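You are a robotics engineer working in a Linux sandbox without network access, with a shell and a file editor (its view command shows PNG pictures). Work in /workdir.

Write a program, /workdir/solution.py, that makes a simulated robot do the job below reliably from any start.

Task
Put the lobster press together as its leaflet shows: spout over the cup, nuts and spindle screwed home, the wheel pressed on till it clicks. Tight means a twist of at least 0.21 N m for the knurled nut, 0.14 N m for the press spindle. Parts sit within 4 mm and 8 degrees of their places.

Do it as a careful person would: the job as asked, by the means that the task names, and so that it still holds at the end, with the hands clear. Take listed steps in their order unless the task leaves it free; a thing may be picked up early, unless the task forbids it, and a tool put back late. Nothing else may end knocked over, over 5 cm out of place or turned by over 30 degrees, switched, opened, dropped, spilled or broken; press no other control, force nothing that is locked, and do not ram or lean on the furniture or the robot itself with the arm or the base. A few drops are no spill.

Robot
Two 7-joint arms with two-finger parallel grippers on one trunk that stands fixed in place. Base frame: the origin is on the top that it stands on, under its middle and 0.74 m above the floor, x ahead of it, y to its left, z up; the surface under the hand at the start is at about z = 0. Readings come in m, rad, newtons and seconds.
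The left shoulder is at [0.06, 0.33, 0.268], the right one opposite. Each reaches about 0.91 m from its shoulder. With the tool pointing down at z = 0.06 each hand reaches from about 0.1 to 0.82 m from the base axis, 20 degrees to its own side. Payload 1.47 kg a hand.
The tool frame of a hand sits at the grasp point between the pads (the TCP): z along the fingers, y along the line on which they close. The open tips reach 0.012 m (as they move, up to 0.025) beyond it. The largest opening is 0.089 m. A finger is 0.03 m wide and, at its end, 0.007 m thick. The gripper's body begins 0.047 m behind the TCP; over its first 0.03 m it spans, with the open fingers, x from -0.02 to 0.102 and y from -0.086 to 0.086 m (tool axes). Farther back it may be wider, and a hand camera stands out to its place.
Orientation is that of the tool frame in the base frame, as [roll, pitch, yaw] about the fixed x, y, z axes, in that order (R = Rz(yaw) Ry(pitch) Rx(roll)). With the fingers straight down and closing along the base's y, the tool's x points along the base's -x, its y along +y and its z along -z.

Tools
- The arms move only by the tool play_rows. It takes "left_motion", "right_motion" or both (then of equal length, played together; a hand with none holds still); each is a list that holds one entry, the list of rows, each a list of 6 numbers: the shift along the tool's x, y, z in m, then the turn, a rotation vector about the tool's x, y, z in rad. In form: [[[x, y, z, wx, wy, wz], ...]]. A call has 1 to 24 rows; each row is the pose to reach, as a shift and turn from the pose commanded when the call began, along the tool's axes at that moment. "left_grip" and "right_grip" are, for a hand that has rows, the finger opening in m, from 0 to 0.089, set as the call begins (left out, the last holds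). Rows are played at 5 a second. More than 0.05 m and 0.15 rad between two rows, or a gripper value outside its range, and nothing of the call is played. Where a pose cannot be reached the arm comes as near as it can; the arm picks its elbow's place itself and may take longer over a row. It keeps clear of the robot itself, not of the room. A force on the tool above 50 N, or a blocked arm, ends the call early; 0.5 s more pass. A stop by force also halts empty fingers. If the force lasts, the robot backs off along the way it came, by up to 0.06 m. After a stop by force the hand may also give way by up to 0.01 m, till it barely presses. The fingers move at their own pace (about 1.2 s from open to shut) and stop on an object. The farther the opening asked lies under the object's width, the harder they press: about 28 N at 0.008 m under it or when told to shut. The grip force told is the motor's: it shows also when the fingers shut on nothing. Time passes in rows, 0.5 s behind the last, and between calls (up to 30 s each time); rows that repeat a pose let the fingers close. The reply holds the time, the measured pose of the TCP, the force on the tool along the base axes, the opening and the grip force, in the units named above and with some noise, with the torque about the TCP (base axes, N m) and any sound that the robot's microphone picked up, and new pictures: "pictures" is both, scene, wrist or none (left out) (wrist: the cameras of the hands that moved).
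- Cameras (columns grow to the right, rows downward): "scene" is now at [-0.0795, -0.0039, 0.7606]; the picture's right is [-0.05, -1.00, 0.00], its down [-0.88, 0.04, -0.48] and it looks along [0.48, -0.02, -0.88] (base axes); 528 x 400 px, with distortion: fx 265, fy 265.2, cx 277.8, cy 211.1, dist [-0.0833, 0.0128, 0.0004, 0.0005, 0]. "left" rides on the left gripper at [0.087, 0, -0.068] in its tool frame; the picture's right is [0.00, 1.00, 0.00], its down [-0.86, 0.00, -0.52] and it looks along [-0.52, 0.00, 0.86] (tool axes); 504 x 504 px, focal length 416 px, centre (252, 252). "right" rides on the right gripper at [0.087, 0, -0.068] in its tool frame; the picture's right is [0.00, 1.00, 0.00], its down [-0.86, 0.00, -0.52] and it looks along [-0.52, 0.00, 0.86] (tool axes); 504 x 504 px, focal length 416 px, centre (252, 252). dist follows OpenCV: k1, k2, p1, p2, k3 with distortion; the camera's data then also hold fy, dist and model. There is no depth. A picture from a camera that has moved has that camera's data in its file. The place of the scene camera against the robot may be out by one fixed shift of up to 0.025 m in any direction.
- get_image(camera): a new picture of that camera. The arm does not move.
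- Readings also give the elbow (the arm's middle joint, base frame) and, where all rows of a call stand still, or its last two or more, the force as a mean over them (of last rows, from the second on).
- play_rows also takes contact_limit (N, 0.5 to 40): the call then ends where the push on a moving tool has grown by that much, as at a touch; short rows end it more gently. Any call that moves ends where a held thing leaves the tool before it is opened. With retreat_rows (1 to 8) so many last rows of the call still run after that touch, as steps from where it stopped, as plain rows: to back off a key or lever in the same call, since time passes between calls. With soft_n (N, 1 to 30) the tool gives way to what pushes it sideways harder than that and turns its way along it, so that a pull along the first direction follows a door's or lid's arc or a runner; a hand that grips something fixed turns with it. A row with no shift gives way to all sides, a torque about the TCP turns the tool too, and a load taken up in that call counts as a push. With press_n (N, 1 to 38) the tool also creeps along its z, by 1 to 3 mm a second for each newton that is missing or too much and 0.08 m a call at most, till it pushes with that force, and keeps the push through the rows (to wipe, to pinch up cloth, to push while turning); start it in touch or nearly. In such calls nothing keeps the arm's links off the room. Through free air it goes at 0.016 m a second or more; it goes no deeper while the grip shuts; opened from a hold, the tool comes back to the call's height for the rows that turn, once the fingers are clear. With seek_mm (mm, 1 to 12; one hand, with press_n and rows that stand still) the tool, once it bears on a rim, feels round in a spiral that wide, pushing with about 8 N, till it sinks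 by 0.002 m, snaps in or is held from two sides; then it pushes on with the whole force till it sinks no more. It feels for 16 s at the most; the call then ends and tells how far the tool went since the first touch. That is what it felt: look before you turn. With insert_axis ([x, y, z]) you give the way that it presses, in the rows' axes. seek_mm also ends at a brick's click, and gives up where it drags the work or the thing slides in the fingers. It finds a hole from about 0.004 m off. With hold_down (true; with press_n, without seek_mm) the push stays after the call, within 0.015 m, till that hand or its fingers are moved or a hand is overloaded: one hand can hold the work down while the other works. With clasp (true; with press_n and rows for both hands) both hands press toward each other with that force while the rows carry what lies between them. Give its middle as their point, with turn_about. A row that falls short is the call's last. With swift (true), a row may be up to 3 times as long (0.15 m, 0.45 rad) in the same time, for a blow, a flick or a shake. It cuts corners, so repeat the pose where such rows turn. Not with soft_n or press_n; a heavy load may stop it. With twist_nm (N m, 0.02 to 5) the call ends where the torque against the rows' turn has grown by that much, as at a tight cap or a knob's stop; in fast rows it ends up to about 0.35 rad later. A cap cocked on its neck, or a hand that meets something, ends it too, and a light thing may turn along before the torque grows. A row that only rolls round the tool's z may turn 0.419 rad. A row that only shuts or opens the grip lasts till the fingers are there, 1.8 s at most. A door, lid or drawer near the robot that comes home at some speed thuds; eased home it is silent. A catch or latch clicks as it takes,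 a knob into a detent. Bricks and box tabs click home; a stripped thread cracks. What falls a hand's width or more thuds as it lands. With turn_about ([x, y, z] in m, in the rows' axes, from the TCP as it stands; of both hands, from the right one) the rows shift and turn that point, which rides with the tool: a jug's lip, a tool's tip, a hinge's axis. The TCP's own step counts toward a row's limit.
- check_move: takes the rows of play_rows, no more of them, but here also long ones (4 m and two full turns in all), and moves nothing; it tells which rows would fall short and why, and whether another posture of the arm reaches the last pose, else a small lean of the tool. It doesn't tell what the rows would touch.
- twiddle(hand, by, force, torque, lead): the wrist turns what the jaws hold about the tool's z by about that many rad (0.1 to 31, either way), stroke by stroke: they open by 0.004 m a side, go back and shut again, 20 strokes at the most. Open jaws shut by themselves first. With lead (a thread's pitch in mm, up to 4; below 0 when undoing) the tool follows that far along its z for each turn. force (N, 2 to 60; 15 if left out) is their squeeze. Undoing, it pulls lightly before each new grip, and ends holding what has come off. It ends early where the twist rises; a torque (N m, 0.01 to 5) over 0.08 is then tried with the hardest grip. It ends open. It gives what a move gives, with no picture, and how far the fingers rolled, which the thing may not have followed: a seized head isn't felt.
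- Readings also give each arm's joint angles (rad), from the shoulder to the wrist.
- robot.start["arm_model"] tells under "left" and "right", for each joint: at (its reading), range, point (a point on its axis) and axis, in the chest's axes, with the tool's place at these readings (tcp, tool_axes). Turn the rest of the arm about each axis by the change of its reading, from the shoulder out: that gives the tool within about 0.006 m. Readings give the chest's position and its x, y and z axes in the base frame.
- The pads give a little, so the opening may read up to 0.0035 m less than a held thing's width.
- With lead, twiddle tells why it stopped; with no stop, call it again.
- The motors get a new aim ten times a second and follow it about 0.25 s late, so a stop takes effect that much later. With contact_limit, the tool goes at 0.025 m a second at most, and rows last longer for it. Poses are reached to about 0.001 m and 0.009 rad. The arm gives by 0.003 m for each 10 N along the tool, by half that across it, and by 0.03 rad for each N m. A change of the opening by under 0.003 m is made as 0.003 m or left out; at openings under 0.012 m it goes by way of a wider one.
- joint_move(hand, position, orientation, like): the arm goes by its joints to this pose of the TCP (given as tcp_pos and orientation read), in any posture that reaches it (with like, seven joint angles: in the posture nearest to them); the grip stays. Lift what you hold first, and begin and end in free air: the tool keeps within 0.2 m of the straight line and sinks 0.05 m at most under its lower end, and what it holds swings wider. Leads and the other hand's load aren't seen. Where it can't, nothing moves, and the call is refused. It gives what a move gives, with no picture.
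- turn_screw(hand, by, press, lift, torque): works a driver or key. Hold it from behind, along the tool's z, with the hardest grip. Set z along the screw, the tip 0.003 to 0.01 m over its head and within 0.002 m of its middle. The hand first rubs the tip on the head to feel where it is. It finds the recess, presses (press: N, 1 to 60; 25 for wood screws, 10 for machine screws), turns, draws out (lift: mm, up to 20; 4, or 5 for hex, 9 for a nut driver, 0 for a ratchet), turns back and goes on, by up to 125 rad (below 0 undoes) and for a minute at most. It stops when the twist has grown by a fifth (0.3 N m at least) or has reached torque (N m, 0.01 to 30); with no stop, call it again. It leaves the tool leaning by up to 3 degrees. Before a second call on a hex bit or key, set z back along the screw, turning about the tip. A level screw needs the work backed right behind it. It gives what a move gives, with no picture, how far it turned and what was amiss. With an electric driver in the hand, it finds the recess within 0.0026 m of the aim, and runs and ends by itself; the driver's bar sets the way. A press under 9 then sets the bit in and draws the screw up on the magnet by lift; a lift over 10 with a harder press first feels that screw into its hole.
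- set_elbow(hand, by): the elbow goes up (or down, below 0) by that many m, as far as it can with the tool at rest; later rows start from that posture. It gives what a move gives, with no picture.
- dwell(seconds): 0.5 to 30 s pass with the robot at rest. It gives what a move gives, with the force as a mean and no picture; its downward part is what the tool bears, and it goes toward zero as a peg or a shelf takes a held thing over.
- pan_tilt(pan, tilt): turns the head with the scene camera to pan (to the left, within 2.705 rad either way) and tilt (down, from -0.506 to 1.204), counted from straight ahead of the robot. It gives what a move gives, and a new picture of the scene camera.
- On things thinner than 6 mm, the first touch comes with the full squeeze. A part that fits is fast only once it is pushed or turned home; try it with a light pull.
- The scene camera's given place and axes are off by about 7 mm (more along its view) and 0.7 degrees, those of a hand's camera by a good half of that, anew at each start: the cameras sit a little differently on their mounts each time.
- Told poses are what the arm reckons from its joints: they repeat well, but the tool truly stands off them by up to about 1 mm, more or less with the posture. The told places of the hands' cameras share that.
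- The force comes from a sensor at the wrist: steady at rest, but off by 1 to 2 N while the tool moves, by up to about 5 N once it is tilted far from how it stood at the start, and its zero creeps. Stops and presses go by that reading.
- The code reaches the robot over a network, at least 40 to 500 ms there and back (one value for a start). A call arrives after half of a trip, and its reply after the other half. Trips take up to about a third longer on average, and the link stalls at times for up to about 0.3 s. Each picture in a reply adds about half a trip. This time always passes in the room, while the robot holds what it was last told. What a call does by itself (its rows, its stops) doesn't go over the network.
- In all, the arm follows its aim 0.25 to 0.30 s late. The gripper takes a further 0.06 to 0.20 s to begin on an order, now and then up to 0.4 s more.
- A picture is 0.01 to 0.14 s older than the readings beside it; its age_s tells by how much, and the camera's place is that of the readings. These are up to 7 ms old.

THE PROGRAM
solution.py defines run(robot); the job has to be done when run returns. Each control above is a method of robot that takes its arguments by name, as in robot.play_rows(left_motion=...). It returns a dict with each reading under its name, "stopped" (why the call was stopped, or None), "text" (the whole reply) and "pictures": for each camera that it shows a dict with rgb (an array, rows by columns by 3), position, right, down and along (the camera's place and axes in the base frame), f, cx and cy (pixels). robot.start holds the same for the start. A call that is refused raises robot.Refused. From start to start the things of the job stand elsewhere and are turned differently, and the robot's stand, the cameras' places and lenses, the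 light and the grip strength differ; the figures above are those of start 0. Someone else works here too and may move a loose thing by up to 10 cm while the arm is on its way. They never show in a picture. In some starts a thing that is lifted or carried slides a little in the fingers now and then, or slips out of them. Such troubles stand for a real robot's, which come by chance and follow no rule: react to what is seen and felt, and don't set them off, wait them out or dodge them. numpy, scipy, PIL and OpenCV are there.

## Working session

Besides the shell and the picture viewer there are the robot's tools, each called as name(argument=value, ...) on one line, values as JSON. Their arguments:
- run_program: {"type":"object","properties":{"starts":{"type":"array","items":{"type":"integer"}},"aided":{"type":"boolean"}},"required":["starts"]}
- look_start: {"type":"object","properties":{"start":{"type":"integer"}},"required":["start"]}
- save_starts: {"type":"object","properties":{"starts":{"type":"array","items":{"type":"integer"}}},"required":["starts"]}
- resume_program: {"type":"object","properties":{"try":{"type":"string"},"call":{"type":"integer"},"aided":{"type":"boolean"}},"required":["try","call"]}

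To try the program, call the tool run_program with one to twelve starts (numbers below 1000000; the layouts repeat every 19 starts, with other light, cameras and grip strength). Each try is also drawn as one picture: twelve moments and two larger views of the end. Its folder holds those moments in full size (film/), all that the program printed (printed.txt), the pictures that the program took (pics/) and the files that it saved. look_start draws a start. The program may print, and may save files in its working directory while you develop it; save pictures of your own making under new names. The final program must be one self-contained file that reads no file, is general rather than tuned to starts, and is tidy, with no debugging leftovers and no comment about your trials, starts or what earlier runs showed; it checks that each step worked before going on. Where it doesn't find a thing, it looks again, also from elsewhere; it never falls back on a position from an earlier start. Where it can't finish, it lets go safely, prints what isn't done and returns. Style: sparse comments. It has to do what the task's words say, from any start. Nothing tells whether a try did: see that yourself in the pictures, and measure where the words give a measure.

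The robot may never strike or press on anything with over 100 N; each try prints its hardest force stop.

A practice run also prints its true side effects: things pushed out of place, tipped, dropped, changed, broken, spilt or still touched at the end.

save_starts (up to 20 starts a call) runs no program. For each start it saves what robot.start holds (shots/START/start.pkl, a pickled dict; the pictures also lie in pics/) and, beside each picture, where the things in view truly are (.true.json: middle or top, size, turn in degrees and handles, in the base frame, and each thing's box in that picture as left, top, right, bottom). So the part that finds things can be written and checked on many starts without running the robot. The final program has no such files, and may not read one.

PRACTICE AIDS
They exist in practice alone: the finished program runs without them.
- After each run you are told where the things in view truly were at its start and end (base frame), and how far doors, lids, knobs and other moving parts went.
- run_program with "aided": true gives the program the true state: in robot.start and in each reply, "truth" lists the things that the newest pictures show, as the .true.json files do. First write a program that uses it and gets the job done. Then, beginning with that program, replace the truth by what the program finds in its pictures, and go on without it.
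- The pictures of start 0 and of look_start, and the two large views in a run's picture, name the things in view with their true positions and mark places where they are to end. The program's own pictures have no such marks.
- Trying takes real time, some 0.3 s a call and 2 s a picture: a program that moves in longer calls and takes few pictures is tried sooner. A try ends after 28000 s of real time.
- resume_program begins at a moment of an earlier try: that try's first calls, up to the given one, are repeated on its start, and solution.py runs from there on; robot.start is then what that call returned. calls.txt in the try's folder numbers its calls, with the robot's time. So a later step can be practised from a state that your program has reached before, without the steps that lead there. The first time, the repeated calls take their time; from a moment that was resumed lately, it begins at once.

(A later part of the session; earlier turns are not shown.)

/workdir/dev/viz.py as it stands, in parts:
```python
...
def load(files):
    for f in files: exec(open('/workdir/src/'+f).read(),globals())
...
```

```bash
cd /workdir && cat dev/base0.py dev/base1.py dev/viz.py dev/dims.py dev/joint.py tmp/mont.py tmp/tr.py
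```

```text
import math, pickle
import numpy as np
import cv2
from scipy.spatial.transform import Rotation as Rot

def rpy(o): return Rot.from_euler('xyz', o).as_matrix()
def Rz(a): return Rot.from_rotvec([0,0,a]).as_matrix()
def Ry(a): return Rot.from_rotvec([0,a,0]).as_matrix()
def Rx(a): return Rot.from_rotvec([a,0,0]).as_matrix()
DOWN=np.diag([-1.,1.,-1.])
class B:
    def __init__(s, robot):
        s.r=robot; s.last=robot.start; s.n=0; s.log=[]
    def pose(s,h): return np.array(s.last[h+'_tcp_pos']), rpy(s.last[h+'_orientation'])
    def call(s,name,**k):
        r=getattr(s.r,name)(**k)
        if 'left_tcp_pos' in r: s.last=r
        return r
    def show(s,h,tag=''):
        r=s.last
        print(tag,'t',r['clock'],r[h+'_tcp_pos'],r[h+'_orientation'],'F',r[h+'_contact_force'],'T',r[h+'_torque'],'gap',r[h+'_finger_gap'],r[h+'_grip_force'],'J',r[h+'_joint angles'],'STOP',r['stopped'])
    def go(s,h,p,R=None,grip=None,step=0.04,rstep=0.13,hold=0,**k):
        while True:
            p0,R0=s.pose(h)
            R1=R0 if R is None else R
            d=R0.T@(np.array(p)-p0); w=Rot.from_matrix(R0.T@R1).as_rotvec()
            n=max(1,int(math.ceil(max(np.linalg.norm(d)/step,np.linalg.norm(w)/rstep))))
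            m=min(n,24-hold)
            rows=[list(map(float,np.r_[d,w]*(i+1)/n)) for i in range(m)]
            rows+= [rows[-1]]*hold
            a={h+'_motion':[rows]}
            if grip is not None: a[h+'_grip']=grip
            r=s.call('play_rows',**a,**k)
            if m==n or r['stopped']: return r
    def pic(s,cam,name):
        r=s.r.get_image(camera=cam)
        p=r['pictures'][cam]
        pickle.dump(dict(p,truth=r.get('truth'),state={k:v for k,v in s.last.items() if k!='pictures'}),open(f'{name}.pkl','wb'))
        return p
CAM=np.array([0.087,0,-0.068])
"""Assembles the lobster press with two arms, guided by the hand cameras and by touch."""
import math

import cv2
import numpy as np
from scipy.spatial.transform import Rotation

HANDS = ("left", "right")
UP = np.array([0.0, 0.0, 1.0])
DOWN = np.diag([-1.0, 1.0, -1.0])
MM = 0.001


def vec(*values):
    return np.array(values, float)


def norm(v):
    return np.linalg.norm(v, axis=-1)


def unit(v):
    return v / np.maximum(norm(v)[..., None], 1e-12)


def rot(w):
    return Rotation.from_rotvec(w).as_matrix()


def rotvec(R):
    return Rotation.from_matrix(R).as_rotvec()


def yaw_rot(a):
    return rot(UP * a)


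def heading(a):
    return vec(math.cos(a), math.sin(a), 0.0)


def wrap(a):
    return (a + math.pi) % math.tau - math.pi


def angle(a, b):
    return math.atan2(norm(np.cross(a, b)), a @ b)


def swing(a, b):
    """The smallest rotation that takes direction a to direction b."""
    axis = np.cross(a, b)
    if norm(axis) < 1e-9:
        axis = np.cross(a, [0.6, 0.8, 0.0] if abs(a[2]) > 0.5 else UP)
    return rot(unit(axis) * angle(a, b))


class Pose:
    def __init__(self, p=(0, 0, 0), R=np.eye(3)):
        self.p, self.R = np.array(p, float), np.array(R, float)

    def __matmul__(self, other):
        return Pose(self.p + self.R @ other.p, self.R @ other.R)

    def __call__(self, points):
        return np.asarray(points) @ self.R.T + self.p

    def local(self, points):
        return (np.asarray(points) - self.p) @ self.R

    def inv(self):
        return Pose(-self.p @ self.R, self.R.T)

    def shifted(self, d):
        return Pose(self.p + d, self.R)

    def raised(self, dz):
        return self.shifted(UP * dz)

    def turned(self, R, about=None):
        about = self.p if about is None else about
        return Pose(about + R @ (self.p - about), R @ self.R)

    def toward(self, other, s):
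        return Pose(self.p + s * (other.p - self.p), rot(s * rotvec(other.R @ self.R.T)) @ self.R)

    def gap_to(self, other):
        return norm(other.p - self.p), norm(rotvec(other.R @ self.R.T))

    @property
    def axis(self):
        return self.R[:, 2]

    @property
    def yaw(self):
        return math.atan2(self.R[1, 0], self.R[0, 0])


def tool_down(yaw, lean=0.0):
    """Fingers down with the camera facing along yaw; lean swings the tips toward that heading."""
    return yaw_rot(yaw) @ rot([0, -lean, 0]) @ DOWN


# ---------------------------------------------------------------- arms

# Link, place at zero joint angles (from the foot of the right arm) and radius, in mm.
LINK_BALLS = np.array([
    (0, 0, 0, 40, 50), (0, 0, 0, 105, 50), (0, 0, 0, 170, 50), (0, 0, 0, 268, 52), (0, 0, 45, 268, 50),
    (1, 0, 80, 268, 53), (1, 0, 80, 330, 53), (1, 0, 80, 385, 53), (1, 0, 0, 385, 52),
    (2, 0, 0, 450, 48), (2, 12, 10, 510, 48), (2, 45, 15, 561, 52), (2, 52, -30, 561, 45),
    (3, 52, -80, 561, 48), (3, 15, -60, 605, 46), (3, -25, -40, 640, 46), (3, -25, 0, 650, 50),
    (3, -25, 0, 710, 48), (4, -25, 0, 765, 48), (4, -25, -45, 830, 39), (4, -25, -60, 903, 43),
    (5, -25, 0, 903, 45), (5, -101, 0, 895, 50), (5, -101, 0, 950, 43)], float)
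TRUNK_BALLS = slice(0, 9)
WRIST_BALLS = slice(21, 24)


class Arm:
    def __init__(self, model, chest):
        self.limits = np.array(model["range"])
        self.axes, self.points = unit(np.array(model["axis"])), np.array(model["point"]) + chest
        R, t = self.frames(-np.array([model["at"]]))
        R, t = R[0], t[0]
        self.axes = np.einsum("jab,jb->ja", R, self.axes)
        self.points = np.einsum("jab,jb->ja", R, self.points) + t
        self.zero = Pose(t[6], R[6]) @ Pose(model["tcp"] + chest, np.array(model["tool_axes"]).T)
        self.foot = self.points[0] * [1, 1, 0]
        self.side = np.sign(self.foot[1])
        self.link = LINK_BALLS[:, 0].astype(int)
        self.centres = LINK_BALLS[:, 1:4] * [MM, -self.side * MM, MM] + self.foot
        self.radii = LINK_BALLS[:, 4] * MM

    def frames(self, q):
        """Each link's displacement from its place at zero angles, for a batch of postures."""
        turns = rot((q[:, :, None] * self.axes).reshape(-1, 3)).reshape(-1, 7, 3, 3)
        shifts = self.points - np.einsum("njab,jb->nja", turns, self.points)
        for j in range(1, 7):
            shifts[:, j] = shifts[:, j - 1] + np.einsum("nab,nb->na", turns[:, j - 1], shifts[:, j])
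            turns[:, j] = turns[:, j - 1] @ turns[:, j]
        return turns, shifts

    def tools(self, q):
        R, t = self.frames(q)
        return R[:, 6] @ self.zero.p + t[:, 6], R[:, 6] @ self.zero.R

    def tool(self, q):
        p, R = self.tools(q[None])
        return Pose(p[0], R[0])

    def balls(self, q):
        R, t = self.frames(q)
        return np.einsum("nkab,kb->nka", R[:, self.link], self.centres) + t[:, self.link]

    def solve(self, pose, seeds, hold_elbow=False, rounds=12):
        """Damped least squares from each seed; returns the postures and which of them are valid."""
        q = np.array(seeds, float)
        for i in range(rounds + 1):
            R, t = self.frames(q)
            p = R[:, 6] @ self.zero.p + t[:, 6]
            miss = np.c_[pose.p - p, 0.3 * rotvec(pose.R @ (R[:, 6] @ self.zero.R).transpose(0, 2, 1))]
            if i == rounds or norm(miss).max() < 2e-5:
                break
            axes = np.einsum("njab,jb->nja", R, self.axes)
            points = np.einsum("njab,jb->nja", R, self.points) + t
            J = np.concatenate([np.cross(axes, p[:, None] - points), 0.3 * axes], 2)
            if hold_elbow:
                J[:, 2] = 0
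            H = J.transpose(0, 2, 1) @ J + np.eye(6) * (1e-5 + 0.02 * norm(miss) ** 2)[:, None, None]
            step = (J @ np.linalg.solve(H, miss[:, :, None]))[:, :, 0]
            q += step / np.maximum(1, np.abs(step).max(1) / 0.6)[:, None]
        if hold_elbow:
            q[:, 0::2] = wrap(q[:, 0::2])
        return q, (norm(miss) < 3e-4) & (self.slack(q) > 0.03)

    def slack(self, q):
        return np.minimum(q - self.limits[:, 0], self.limits[:, 1] - q).min(-1)

    def postures(self, pose):
        """Elbow-up postures that reach the pose, spread over the elbow's swing."""
        swings = np.arange(-1.6, 1.61, 0.2)
        d = pose.p - 0.25 * pose.axis - self.foot
        bearing = -self.side * math.atan2(d[1], d[0])
        seeds = np.tile(vec(0, -0.4, 0, 2.1, 0, 1.4, 0), (len(swings), 1))
        if norm(d[:2]) > 0.5:
            seeds[:, [1, 3]] = 0.5, 1.4
        seeds[:, 2], seeds[:, 0] = swings, bearing - swings
        x = np.einsum("nab,a->nb", self.tools(seeds)[1], pose.R[:, 0])
        seeds[:, 6] = np.arctan2(x[:, 1], x[:, 0]) * (self.axes[6] @ self.zero.axis)
        q, good = self.solve(pose, seeds, hold_elbow=True, rounds=20)
        return q[good]

    def follow(self, q, poses):
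        """The postures that straight moves through the poses lead to, or None."""
        path = []
        for pose in poses:
            found, good = self.solve(pose, [q])
            if not good[0]:
                return None
            q = found[0]
            path.append(q)

import math, pickle
import numpy as np
import cv2
from scipy.spatial.transform import Rotation as Rot

def rpy(o): return Rot.from_euler('xyz', o).as_matrix()
def Rz(a): return Rot.from_rotvec([0,0,a]).as_matrix()
def Ry(a): return Rot.from_rotvec([0,a,0]).as_matrix()
def Rx(a): return Rot.from_rotvec([a,0,0]).as_matrix()
DOWN=np.diag([-1.,1.,-1.])
class B:
    def __init__(s, robot):
        s.r=robot; s.last=robot.start; s.n=0; s.log=[]
    def pose(s,h): return np.array(s.last[h+'_tcp_pos']), rpy(s.last[h+'_orientation'])
    def call(s,name,**k):
        r=getattr(s.r,name)(**k)
        if 'left_tcp_pos' in r: s.last=r
        return r
    def show(s,h,tag=''):
        r=s.last
        print(tag,'t',r['clock'],r[h+'_tcp_pos'],r[h+'_orientation'],'F',r[h+'_contact_force'],'T',r[h+'_torque'],'gap',r[h+'_finger_gap'],r[h+'_grip_force'],'J',r[h+'_joint angles'],'STOP',r['stopped'])
    def go(s,h,p,R=None,grip=None,step=0.04,rstep=0.13,hold=0,**k):
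        while True:
            p0,R0=s.pose(h)
            R1=R0 if R is None else R
            d=R0.T@(np.array(p)-p0); w=Rot.from_matrix(R0.T@R1).as_rotvec()
            n=max(1,int(math.ceil(max(np.linalg.norm(d)/step,np.linalg.norm(w)/rstep))))
            m=min(n,24-hold)
            rows=[list(map(float,np.r_[d,w]*(i+1)/n)) for i in range(m)]
            rows+= [rows[-1]]*hold
            a={h+'_motion':[rows]}
            if grip is not None: a[h+'_grip']=grip
            r=s.call('play_rows',**a,**k)
            if m==n or r['stopped']: return r
    def pic(s,cam,name):
        r=s.r.get_image(camera=cam)
        p=r['pictures'][cam]
        pickle.dump(dict(p,truth=r.get('truth'),state={k:v for k,v in s.last.items() if k!='pictures'}),open(f'{name}.pkl','wb'))
        return p
CAM=np.array([0.087,0,-0.068])
def reach(g): return float(np.interp(g,[0,0.02,0.032,0.05,0.07,0.089],[0.0245,0.025,0.0247,0.0226,0.0186,0.0121]))
class B1(B):
    def __init__(s,robot):
        super().__init__(robot)
        s.arm={h:Arm(robot.start['arm_model'][h],np.array(robot.start['chest position'])) for h in HANDS}
        s.truth=list(robot.start.get('truth') or [])
    def jm(s,h,p,R,wall=-9):
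        a=s.arm[h]; Q=a.postures(Pose(p,R)); q0=np.array(s.last[h+'_joint angles'])
        if not len(Q): print('no posture',h,p); return None
        ok=(a.balls(Q)[:,:,1]-a.radii).min(1)>wall+0.03
        cost=np.abs(Q-q0)[:,:6].sum(1)*0.3+np.abs(Q[:,2])+10*~ok
        q=Q[cost.argmin()]
        try:
            r=s.call('joint_move',hand=h,position=list(map(float,p)),orientation=list(map(float,Rot.from_matrix(R).as_euler('xyz'))),like=list(map(float,q)))
        except s.r.Refused as e:
            print('refused',h,p,e); return None
        d=np.abs(q-r[h+'_joint angles']).max()
        if d>0.03 or r['stopped']: print('jm',h,d,r['stopped'])
        return r
    def grip(s,h,g):
        return s.call('play_rows',**{h+'_motion':[[[0.]*6]],h+'_grip':g})
    def campose(s,target,dist,dep,az,off=0.0):
        R=tool_down(az,math.pi/2-dep-0.546)
        al=R@np.array([-0.52,0,0.855]); dn=R@np.array([-0.855,0,-0.52])
        return np.array(target)-dist*al+dn*dist*off-R@CAM,R
    def find(s,name): return [t for t in s.truth if t['name']==name]
import pickle,time,sys,json,glob,os
def load(files):
    for f in files: exec(open('/workdir/src/'+f).read(),globals())
def pk(f): return pickle.load(open(f,'rb'))
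def view_of(f,hand,mount=None):
    c=pk(f); s=c['state']
    tool=Pose(s[hand+'_tcp_pos'],Rotation.from_euler('xyz',s[hand+'_orientation']).as_matrix())
    v=View(c,mount or Pose(),tool,s[hand+'_finger_gap']); v.truth=c.get('truth'); return v
def overlay(v,things,sc=2,crop=None,size=400,mask=False,gamma=0.8):
    if crop is not None:
        uv=v.project(crop.pose(crop.shape.skin)); c=(uv.min(0)+uv.max(0))/2; half=min(np.ptp(uv,axis=0).max()*0.6+6,252)
        sc=size/2/half; M=np.array([[-sc,0,size/2+sc*c[0]],[0,-sc,size/2+sc*c[1]]]); dim=(size,size)
    else:
        h,w=v.rgb.shape[:2]; dim=(int(w*sc),int(h*sc))
        M=np.array([[-sc,0,dim[0]-sc/2],[0,-sc,dim[1]-sc/2]]) if v.tool is not None else np.array([[sc,0,0],[0,sc,0.]])
    src=(255*(v.rgb[:,:,::-1]/255.)**gamma).astype(np.uint8)
    if mask: src[v.free==0]=src[v.free==0]//2+np.array([80,0,0],np.uint8)
    im=cv2.warpAffine(src,M,dim,flags=cv2.INTER_CUBIC)
    for t in things:
        tr=Trace(v,t.shape,t.pose,3)
        if not len(tr.uv): continue
        s=tr.support(t.pose); U=tr.uv@M[:,:2].T+M[:,2]
        for p,q in zip(U,s): cv2.circle(im,(int(p[0]*16),int(p[1]*16)),14,(0,255,0) if q>0.4 else (0,0,255),-1,cv2.LINE_AA,4)
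        cv2.putText(im,f'{t.shape.name} {t.score:.2f}',(3,14) if crop is not None else tuple(U.min(0).astype(int)),0,0.45,(255,255,0),1)
    return im
def montage(ims,ncol,name='tmp/a.png'):
    ims=list(ims); H=max(i.shape[0] for i in ims); W=max(i.shape[1] for i in ims)
    ims=[cv2.copyMakeBorder(i,0,H-i.shape[0],0,W-i.shape[1],0) for i in ims]
    while len(ims)%ncol: ims.append(ims[0]*0)
    cv2.imwrite('/workdir/'+name,np.vstack([np.hstack(ims[i:i+ncol]) for i in range(0,len(ims),ncol)]))
def rings(*pairs,x=0,y=0): return [hoop(r,z,x,y) for r,z in pairs]
def mk_base(d):
    t=d['top']; R=d['ringz']
    slab=Block((-d['front'],-d['half'],0),(d['back'],d['half'],t),'dark')
    S=[slab]; L=[]
    for ri,ro,x in ((d['bi'],d['bo'],0),(d['si'],d['so'],-d['cupx'])):
        S.append(Lathe([(ri,t),(ro,t),(ro,R),(ri,R)],(x,0,0),'brass')); L+=rings((ri,R),(ro,R),(ri,t),(ro,t),x=x)
    for y in (-d['rody'],d['rody']):
        S.append(Lathe([(0,t),(d['rodr'],t),(d['rodr'],d['rodz']-1),(d['rodr']-1,d['rodz']),(0,d['rodz'])],(0,y,0))); L+=rings((d['rodr']-1,d['rodz']),y=y)
    return Shape('base',S,L+slab.lines(),math.tau,3)
BASE_D=dict(top=16,ringz=21,front=118,back=62,half=110,bi=47.5,bo=51.5,si=22.5,so=26.5,cupx=82,rody=80,rodr=5,rodz=165)
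def alledges(shape,eye):
    pieces=shape.creases+[p for s in shape.solids for p in s.contour(eye,shape.step)]
    return np.vstack([p[0] for p in pieces])
def joint(mk,dims,free,obs,spreads,mount_loose=0.0,dim_loose=2.0,verbose=True):
    """obs: list of dict(views,pose,loose); all views share one mount correction if mount_loose"""
    dims=dict(dims); d0=dict(dims); nd=len(free); m=np.zeros(6); ml=vec(.005,.005,.005,.01,.01,.01)*max(mount_loose,1e-6)
    X=[np.zeros(6) for o in obs]; cam0={id(v):v.pose for o in obs for v in o['views']}
    N=nd+6+6*len(obs)
    def pose_of(i,x): return nudged(obs[i]['pose'],obs[i]['pose'].p,x*obs[i]['loose'])
    def cam(v,m): return cam0[id(v)]@Pose((m*ml)[:3],rot((m*ml)[3:]))
    for sp in spreads:
        sh=mk(dims); alts=[(mk({**dims,k:dims[k]+0.003}),0.003) for k in free]
        rows=[]
        for i,o in enumerate(obs):
            P=pose_of(i,X[i])
            for v in o['views']:
                v.pose=cam(v,m); tr=Trace(v,sh,P,math.ceil(2.2*sp+1))
                if not len(tr.uv): continue
                eye=P.local(v.pose.p); A=alledges(sh,eye)
                idx=np.array([norm(A-p).argmin() for p in tr.points]); J=np.zeros((len(idx),N)); pts=tr.points
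                for k,(a,e) in enumerate(alts):
                    B=alledges(a,eye)
                    if B.shape!=A.shape: e=-0.003; B=alledges(mk({**dims,free[k]:dims[free[k]]+e}),eye)
                    if B.shape==A.shape: tr.points=B[idx]; J[:,k]=tr.shift(P)/e
                tr.points=pts
                for k,e in enumerate(np.eye(6)):
                    v.pose=cam(v,m+0.01*e); J[:,nd+k]=tr.shift(P)/0.01; v.pose=cam(v,m)
                    J[:,nd+6+6*i+k]=tr.shift(pose_of(i,X[i]+0.01*e))/0.01
                rows.append((tr,J))
        cur=np.r_[[dims[k]-d0[k] for k in free],m,np.concatenate(X)]; W=np.r_[np.ones(nd)/dim_loose**2,np.ones(N-nd)]
        dx=np.zeros(N)
        for it in range(4):
            H=np.diag(W); g=-W*(cur+dx)
            for tr,J in rows:
                d,w=tr.pull(J@dx,sp); w=w*0.25/sp**2; H=H+(J.T*w)@J; g=g+J.T@(w*d)
            dx+=np.linalg.solve(H,g)
        for k,n in enumerate(free): dims[n]+=dx[k]
        m=m+dx[nd:nd+6]; X=[x+dx[nd+6+6*i:nd+12+6*i] for i,x in enumerate(X)]
    sd=np.sqrt(np.diag(np.linalg.inv(H))); sh=mk(dims); out=[]
    for i,o in enumerate(obs):
        P=pose_of(i,X[i])
        for v in o['views']: v.pose=cam(v,m)
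        T=[Trace(v,sh,P,3) for v in o['views']]
        out.append(Thing(sh,P,sum(t.weight@t.support(P) for t in T)/(2+sum(t.weight.sum() for t in T))))
    if verbose:
        print(sh.name,', '.join(f'{k}={dims[k]:.2f}({sd[j]:.2f})' for j,k in enumerate(free)))
        if mount_loose: print('mount',(m*ml).round(4),(sd[nd:nd+6]*ml).round(4))
        print(' ',[(t.pose.p.round(4).tolist(),round(t.score,2)) for t in out])
    return dims,out,Pose((m*ml)[:3],rot((m*ml)[3:]))
import sys,pickle,cv2,numpy as np,os
d=sys.argv[1]; ncol=int(sys.argv[2]); sc=float(sys.argv[3])
ims=[]
for n in sys.argv[4:]:
    f=f'{d}/{n}.pkl'
    if os.path.exists(f): im=pickle.load(open(f,'rb'))['rgb'][:,:,::-1].copy()
    elif os.path.exists(f'{d}/pics/{n}.png'): im=cv2.imread(f'{d}/pics/{n}.png')
    else: continue
    if im.shape[0]==504: im=cv2.rotate(im,cv2.ROTATE_180)
    else: im=cv2.copyMakeBorder(im[:,12:516],52,52,0,0,0)
    im=cv2.resize(im,None,fx=sc,fy=sc,interpolation=cv2.INTER_CUBIC); cv2.putText(im,n,(5,20),0,0.6,(0,0,255),1); ims.append(im)
while len(ims)%ncol: ims.append(ims[0]*0)
cv2.imwrite('tmp/a.png',np.vstack([np.hstack(ims[i:i+ncol]) for i in range(0,len(ims),ncol)]))
import json,collections,pickle
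D=collections.defaultdict(list)
for i in range(19):
    seen={}
    for c in ['scene','left','right']:
        for t in json.load(open(f'shots/{i}/pics/000_{c}.true.json'))['things']:
            seen[(t['name'],tuple(t['centre']))]=t
    for t in seen.values(): D[t['name']].append((i,t))
for n,l in D.items():
    print('==',n)
    for i,t in l: print(i,t['centre'],t['size'],t['yaw'],t['tilt'],t['foot_top_z'],{k:v for k,v in t.items() if k not in ('name','centre','size','yaw','tilt','foot_top_z','box')} or '')
```

```bash
cd /workdir && cat solution.py | tail -90; ls runs/007_start4 runs/003_start1 runs/004_start1; cat tmp/c1.py
```

```text
    def go(s,h,p,R=None,grip=None,step=0.04,rstep=0.13,hold=0,**k):
        while True:
            p0,R0=s.pose(h)
            R1=R0 if R is None else R
            d=R0.T@(np.array(p)-p0); w=Rot.from_matrix(R0.T@R1).as_rotvec()
            n=max(1,int(math.ceil(max(np.linalg.norm(d)/step,np.linalg.norm(w)/rstep))))
            m=min(n,24-hold)
            rows=[list(map(float,np.r_[d,w]*(i+1)/n)) for i in range(m)]
            rows+= [rows[-1]]*hold
            a={h+'_motion':[rows]}
            if grip is not None: a[h+'_grip']=grip
            r=s.call('play_rows',**a,**k)
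            if m==n or r['stopped']: return r
    def pic(s,cam,name):
        r=s.r.get_image(camera=cam)
        p=r['pictures'][cam]
        pickle.dump(dict(p,truth=r.get('truth'),state={k:v for k,v in s.last.items() if k!='pictures'}),open(f'{name}.pkl','wb'))
        return p
CAM=np.array([0.087,0,-0.068])
def reach(g): return float(np.interp(g,[0,0.02,0.032,0.05,0.07,0.089],[0.0245,0.025,0.0247,0.0226,0.0186,0.0121]))
class B1(B):
    def __init__(s,robot):
        super().__init__(robot)
        s.arm={h:Arm(robot.start['arm_model'][h],np.array(robot.start['chest position'])) for h in HANDS}
        s.truth=list(robot.start.get('truth') or [])
    def jm(s,h,p,R,wall=-9):
        a=s.arm[h]; Q=a.postures(Pose(p,R)); q0=np.array(s.last[h+'_joint angles'])
        if not len(Q): print('no posture',h,p); return None
        ok=(a.balls(Q)[:,:,1]-a.radii).min(1)>wall+0.03
        cost=np.abs(Q-q0)[:,:6].sum(1)*0.3+np.abs(Q[:,2])+10*~ok
        q=Q[cost.argmin()]
        try:
            r=s.call('joint_move',hand=h,position=list(map(float,p)),orientation=list(map(float,Rot.from_matrix(R).as_euler('xyz'))),like=list(map(float,q)))
        except s.r.Refused as e:
            print('refused',h,p,e); return None
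        d=np.abs(q-r[h+'_joint angles']).max()
        if d>0.03 or r['stopped']: print('jm',h,d,r['stopped'])
        return r
    def grip(s,h,g):
        return s.call('play_rows',**{h+'_motion':[[[0.]*6]],h+'_grip':g})
    def campose(s,target,dist,dep,az,off=0.0):
        R=tool_down(az,math.pi/2-dep-0.546)
        al=R@np.array([-0.52,0,0.855]); dn=R@np.array([-0.855,0,-0.52])
        return np.array(target)-dist*al+dn*dist*off-R@CAM,R
    def find(s,name): return [t for t in s.truth if t['name']==name]

def run(robot):
    b=B1(robot); W=-0.63
    for cam in ('scene',):
        pass
    print(type(robot.start['truth']), len(robot.start['truth']))
    # side views of pot, basket, cup, base
    k=0
    for name,tgt,dist,dep,az in [('pot',(0.351,0.14,0.035),0.2,0.6,-1.3),('pot',(0.351,0.14,0.035),0.22,1.1,-0.3),('basket',(0.499,0.331,0.04),0.2,0.65,-0.3),('basket',(0.499,0.331,0.04),0.22,1.2,-0.3),
        ('cup',(0.118,0.195,0.015),0.16,1.2,-1.57)]:
        p,R=b.campose(tgt,dist,dep,az,0.15)
        print(name,p)
        if b.jm('left',p+[0,0,0.12],R): b.go('left',p,R); b.pic('left',f'{name}{k}'); b.go('left',p+[0,0,0.12],R)
        k+=1
    b.jm('left',[0.35,0.3,0.35],DOWN)
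    for k,(yaw,y) in enumerate([(0,-0.04),(0.8,-0.04),(1.57,-0.04),(2.4,-0.04),(-0.8,-0.04)]):
        p,R=b.campose((0.35,y,0.02),0.33,1.1,yaw,0.15)
        if b.jm('right',p,R,W): b.pic('right',f'baseR{k}')
    show=np.array([0.36,-0.1,0.36])
    def view(name,dz):
        for k,(dep,dist) in enumerate([(0.0,0.15),(-0.5,0.15)]):
            if k==0:
                p,R=b.campose(show+[0,0,dz],dist,0.1,-1.2,0.1); b.jm('left',p,R)
                b.pic('left',f'{name}_s')
                b.pic('right',f'{name}_own')
            else:
                b.go('right',show,rot([0.9,0,0])@tool_down(0.3)); b.pic('left',f'{name}_u')
                b.go('right',show,tool_down(0.3))
    for name,w,zt,yaw,dz in [('knurled nut',0.029,0.008,0,-0.025),('press spindle',0.028,0.032,0,-0.025),('column foot',0.032,0.008,0,-0.025),('fluted column',0.022,0.095,0,-0.06),('press ram',0.024,0.088,0,-0.06),('press bridge',0.03,0.016,1.57,-0.025),('hand wheel',0.02,0.026,0,-0.02)]:
        t=sorted(b.find(name),key=lambda t:t['centre'][1])[0]
        c=t['centre']; R=tool_down(yaw)
        p=np.array([c[0],c[1],zt+reach(w)])
        b.grip('right',w+0.012)
        b.jm('right',[c[0],c[1],0.25],R,W)
        b.go('right',p+[0,0,0.09],R); b.pic('right',name.split()[-1]+'_top')
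        b.go('right',p+[0,0,0.02],R); b.go('right',p,R,contact_limit=4); b.show('right',name)
        b.grip('right',0.0); b.show('right',name)
        p=b.pose('right')[0]
        b.go('right',[p[0],p[1],0.3],R); b.show('right',name)
        b.jm('right',show,tool_down(0.3),W)
        view(name.split()[-1],dz)
        b.jm('right',[p[0],p[1],0.3],R,W)
        b.go('right',p+[0,0,0.045],R); b.go('right',p+[0,0,0.0005],R,contact_limit=5); b.show('right',name)
        b.grip('right',w+0.012)
        b.go('right',[p[0],p[1],0.25],R)
runs/003_start1:
calls.txt
film
film.png
leaf0.pkl
leaf1.pkl
leaf2.pkl
leaf3.pkl
leaf4.pkl
leaf5.pkl
leaf6.pkl
leaf7.pkl
leaf8.pkl
pics
printed.txt
solution.py

runs/004_start1:
calls.txt
film
film.png
leaf0.pkl
leaf1.pkl
leaf2.pkl
pics
printed.txt
room0.pkl
room1.pkl
room2.pkl
room3.pkl
room4.pkl
room5.pkl
room6.pkl
room7.pkl
solution.py

runs/007_start4:
baseR0.pkl
baseR1.pkl
baseR2.pkl
baseR3.pkl
baseR4.pkl
basket2.pkl
basket3.pkl
bridge_own.pkl
bridge_s.pkl
bridge_top.pkl
bridge_u.pkl
calls.txt
column_own.pkl
column_s.pkl
column_top.pkl
column_u.pkl
cup4.pkl
film
film.png
foot_own.pkl
foot_s.pkl
foot_top.pkl
foot_u.pkl
nut_own.pkl
nut_s.pkl
nut_top.pkl
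nut_u.pkl
pics
pot0.pkl
pot1.pkl
printed.txt
ram_own.pkl
ram_s.pkl
ram_top.pkl
ram_u.pkl
solution.py
spindle_own.pkl
spindle_s.pkl
spindle_top.pkl
spindle_u.pkl
wheel_own.pkl
wheel_s.pkl
wheel_top.pkl
wheel_u.pkl
exec(open('dev/viz.py').read()); load(['a_util.py','b_shape.py','c_vision.py']); exec(open('dev/dims.py').read()); exec(open('dev/joint.py').read())
M0=pk('tmp/mountR4.pkl')
V=[view_of(f'runs/007_start4/{n}.pkl','right',M0) for n in ['baseR0','baseR1','baseR2','baseR3','baseR4','nut_own','ram_top','foot_top']]
D=dict(BASE_D,cupx=80,front=116,back=61,half=106.5,bi=47,bo=51,si=22,so=26,top=16,ringz=22,rody=79.5,rodr=4.9,rodz=165)
d,th,M=joint(mk_base,D,list(D),[dict(views=V,pose=Pose([0.3847,-0.0463,0]),loose=vec(.01,.01,1e-5,1e-5,1e-5,.01))],[1.5,1.5,1.2,1.2,1,1,1,0.8,0.8,0.8,0.8,0.8],1,3)
M=M0@M; print(M.p,rotvec(M.R),[v.grain for v in V])
print(th[0].pose.yaw); pickle.dump(M,open('tmp/mountR4b.pkl','wb'))
ims=[]
for v in V[1:4]:
  for c,r in (((-.08,0,.02),30),((0,.08,.155),15),((0,-.08,.155),15),((-.11,.1,.01),25)):
    box=Thing(Shape('b',[Block((-r,-r,-r/2),(r,r,r/2))],[]),th[0].pose.shifted(c)); ims.append(overlay(v,th,crop=box,size=330))
montage(ims,6)
```

View /workdir/start0/pics/000_scene.png

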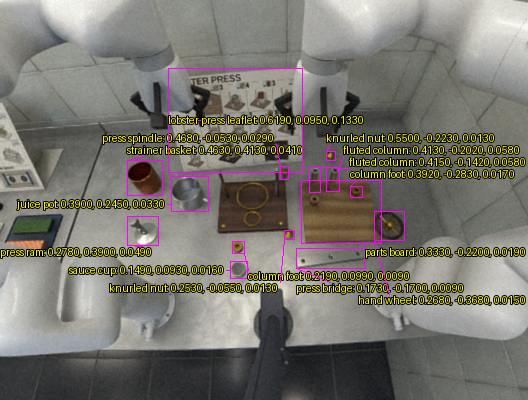

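View /workdir/tmp/b.png

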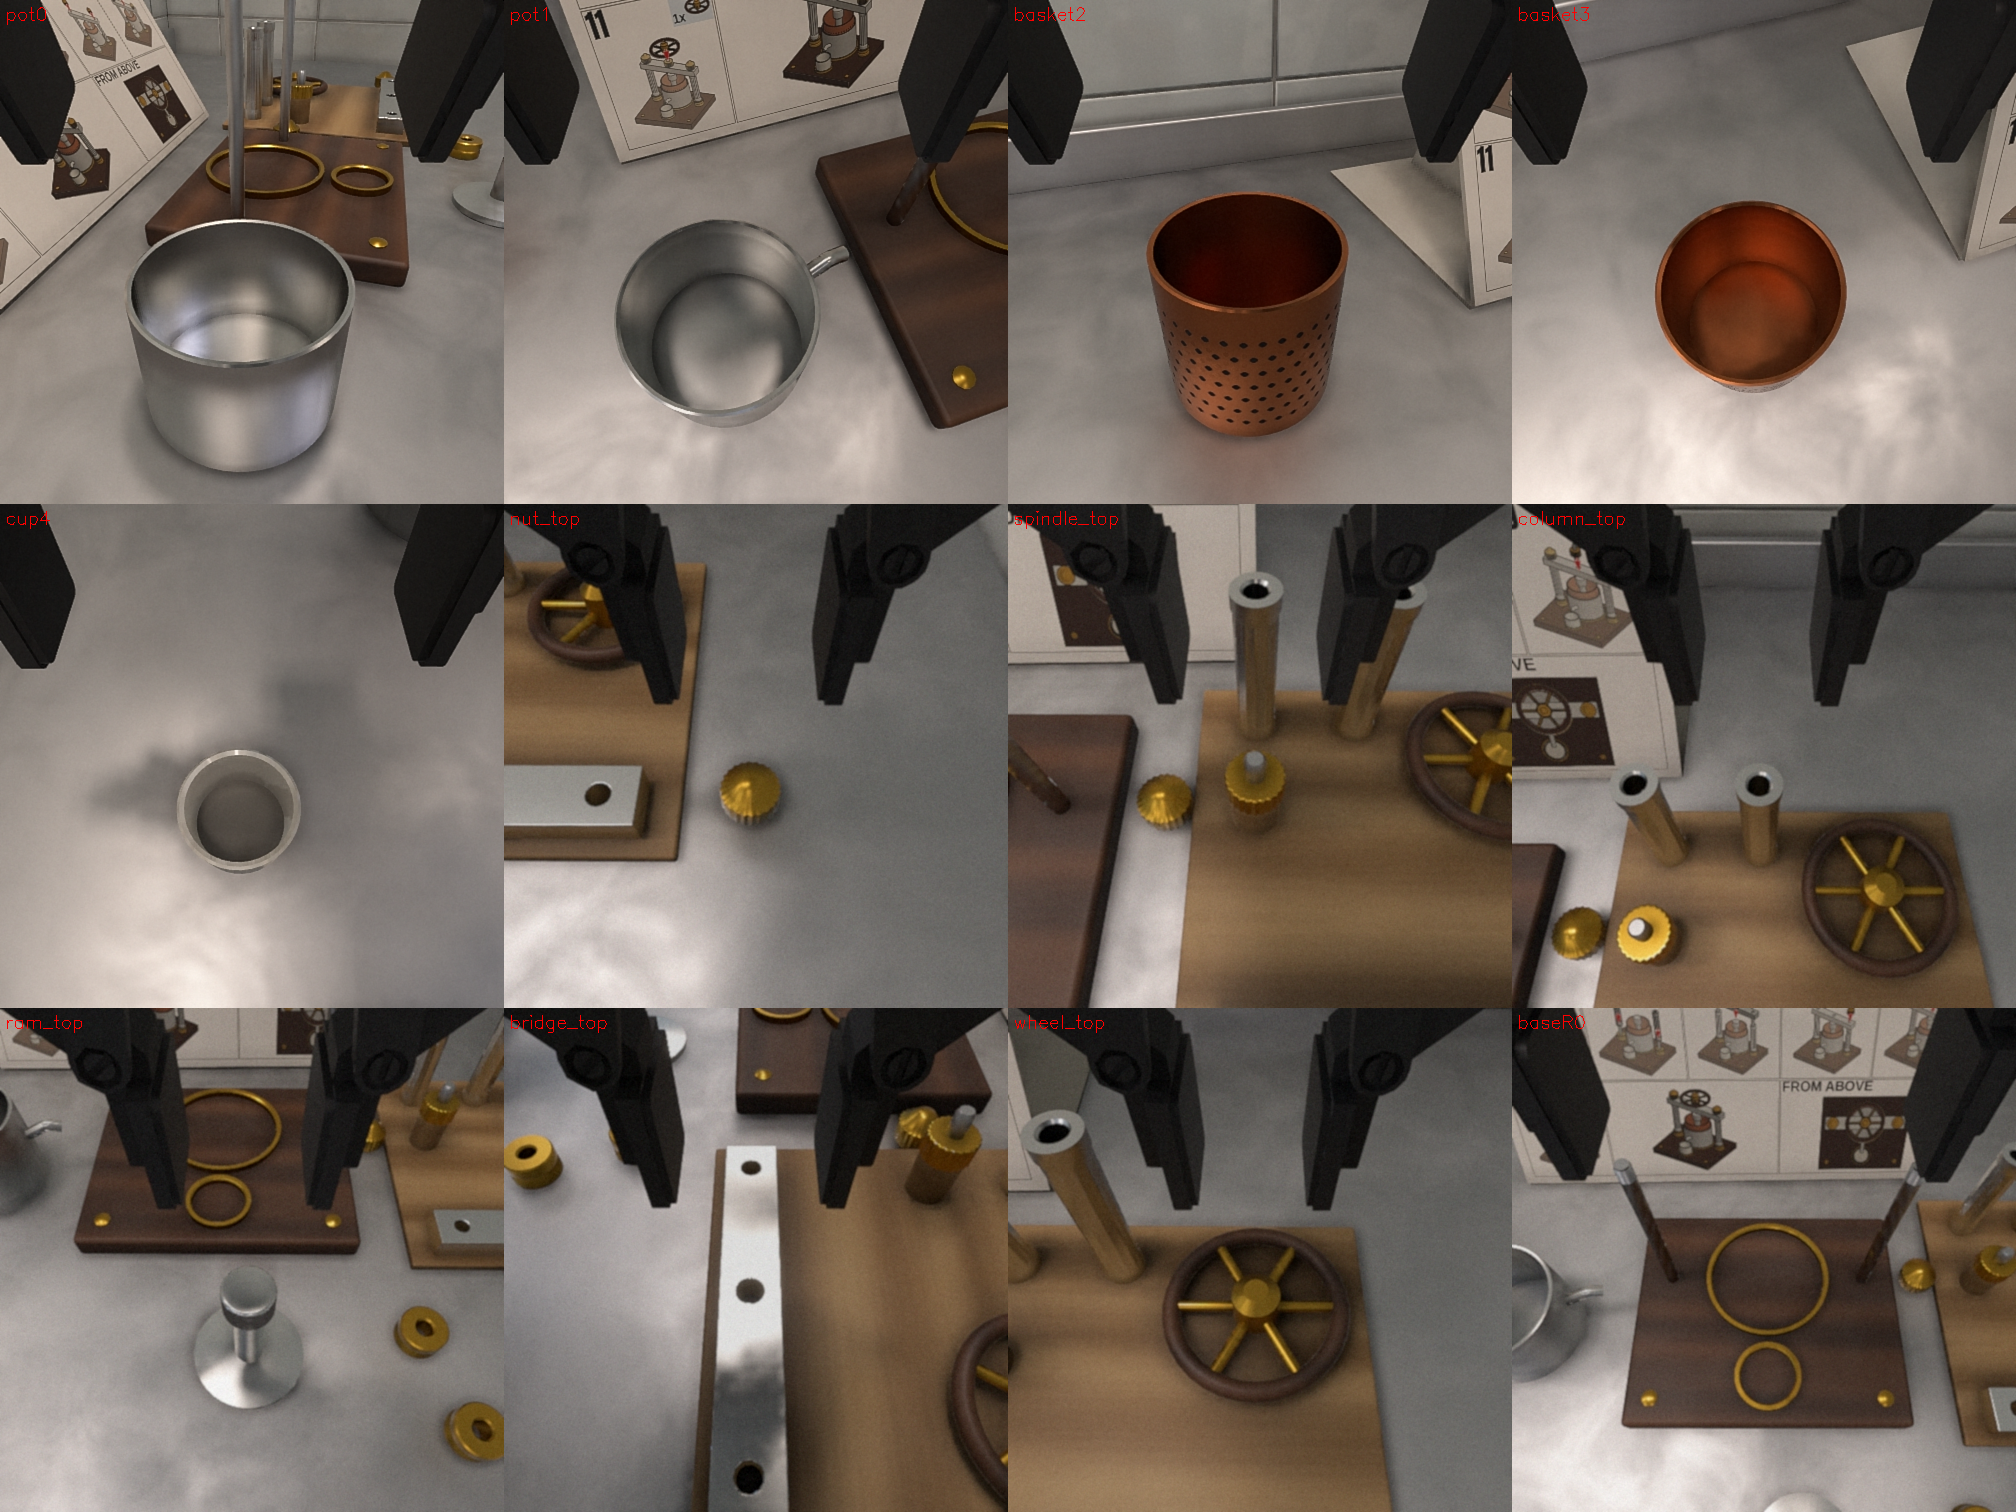

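```bash
cd /workdir && cat > tmp/m2.py <<'E'
import pickle,cv2,numpy as np
ims=[]
for n in ['nut','spindle','foot','column','ram']:
    for s in ['_s','_u','_own']:
        im=pickle.load(open(f'runs/007_start4/{n}{s}.pkl','rb'))['rgb'][:,:,::-1].copy()
        im=cv2.rotate(im,cv2.ROTATE_180); im=(255*(im/255.)**0.7).astype(np.uint8)
        im=cv2.resize(im[40:460,60:440],None,fx=1.0,fy=1.0); cv2.putText(im,n+s,(5,20),0,0.6,(0,0,255),1); ims.append(im)
cv2.imwrite('tmp/a.png',np.hstack([np.vstack(ims[i:i+3]) for i in range(0,15,3)]))
E
python tmp/m2.py
```

```text
(no output)
```

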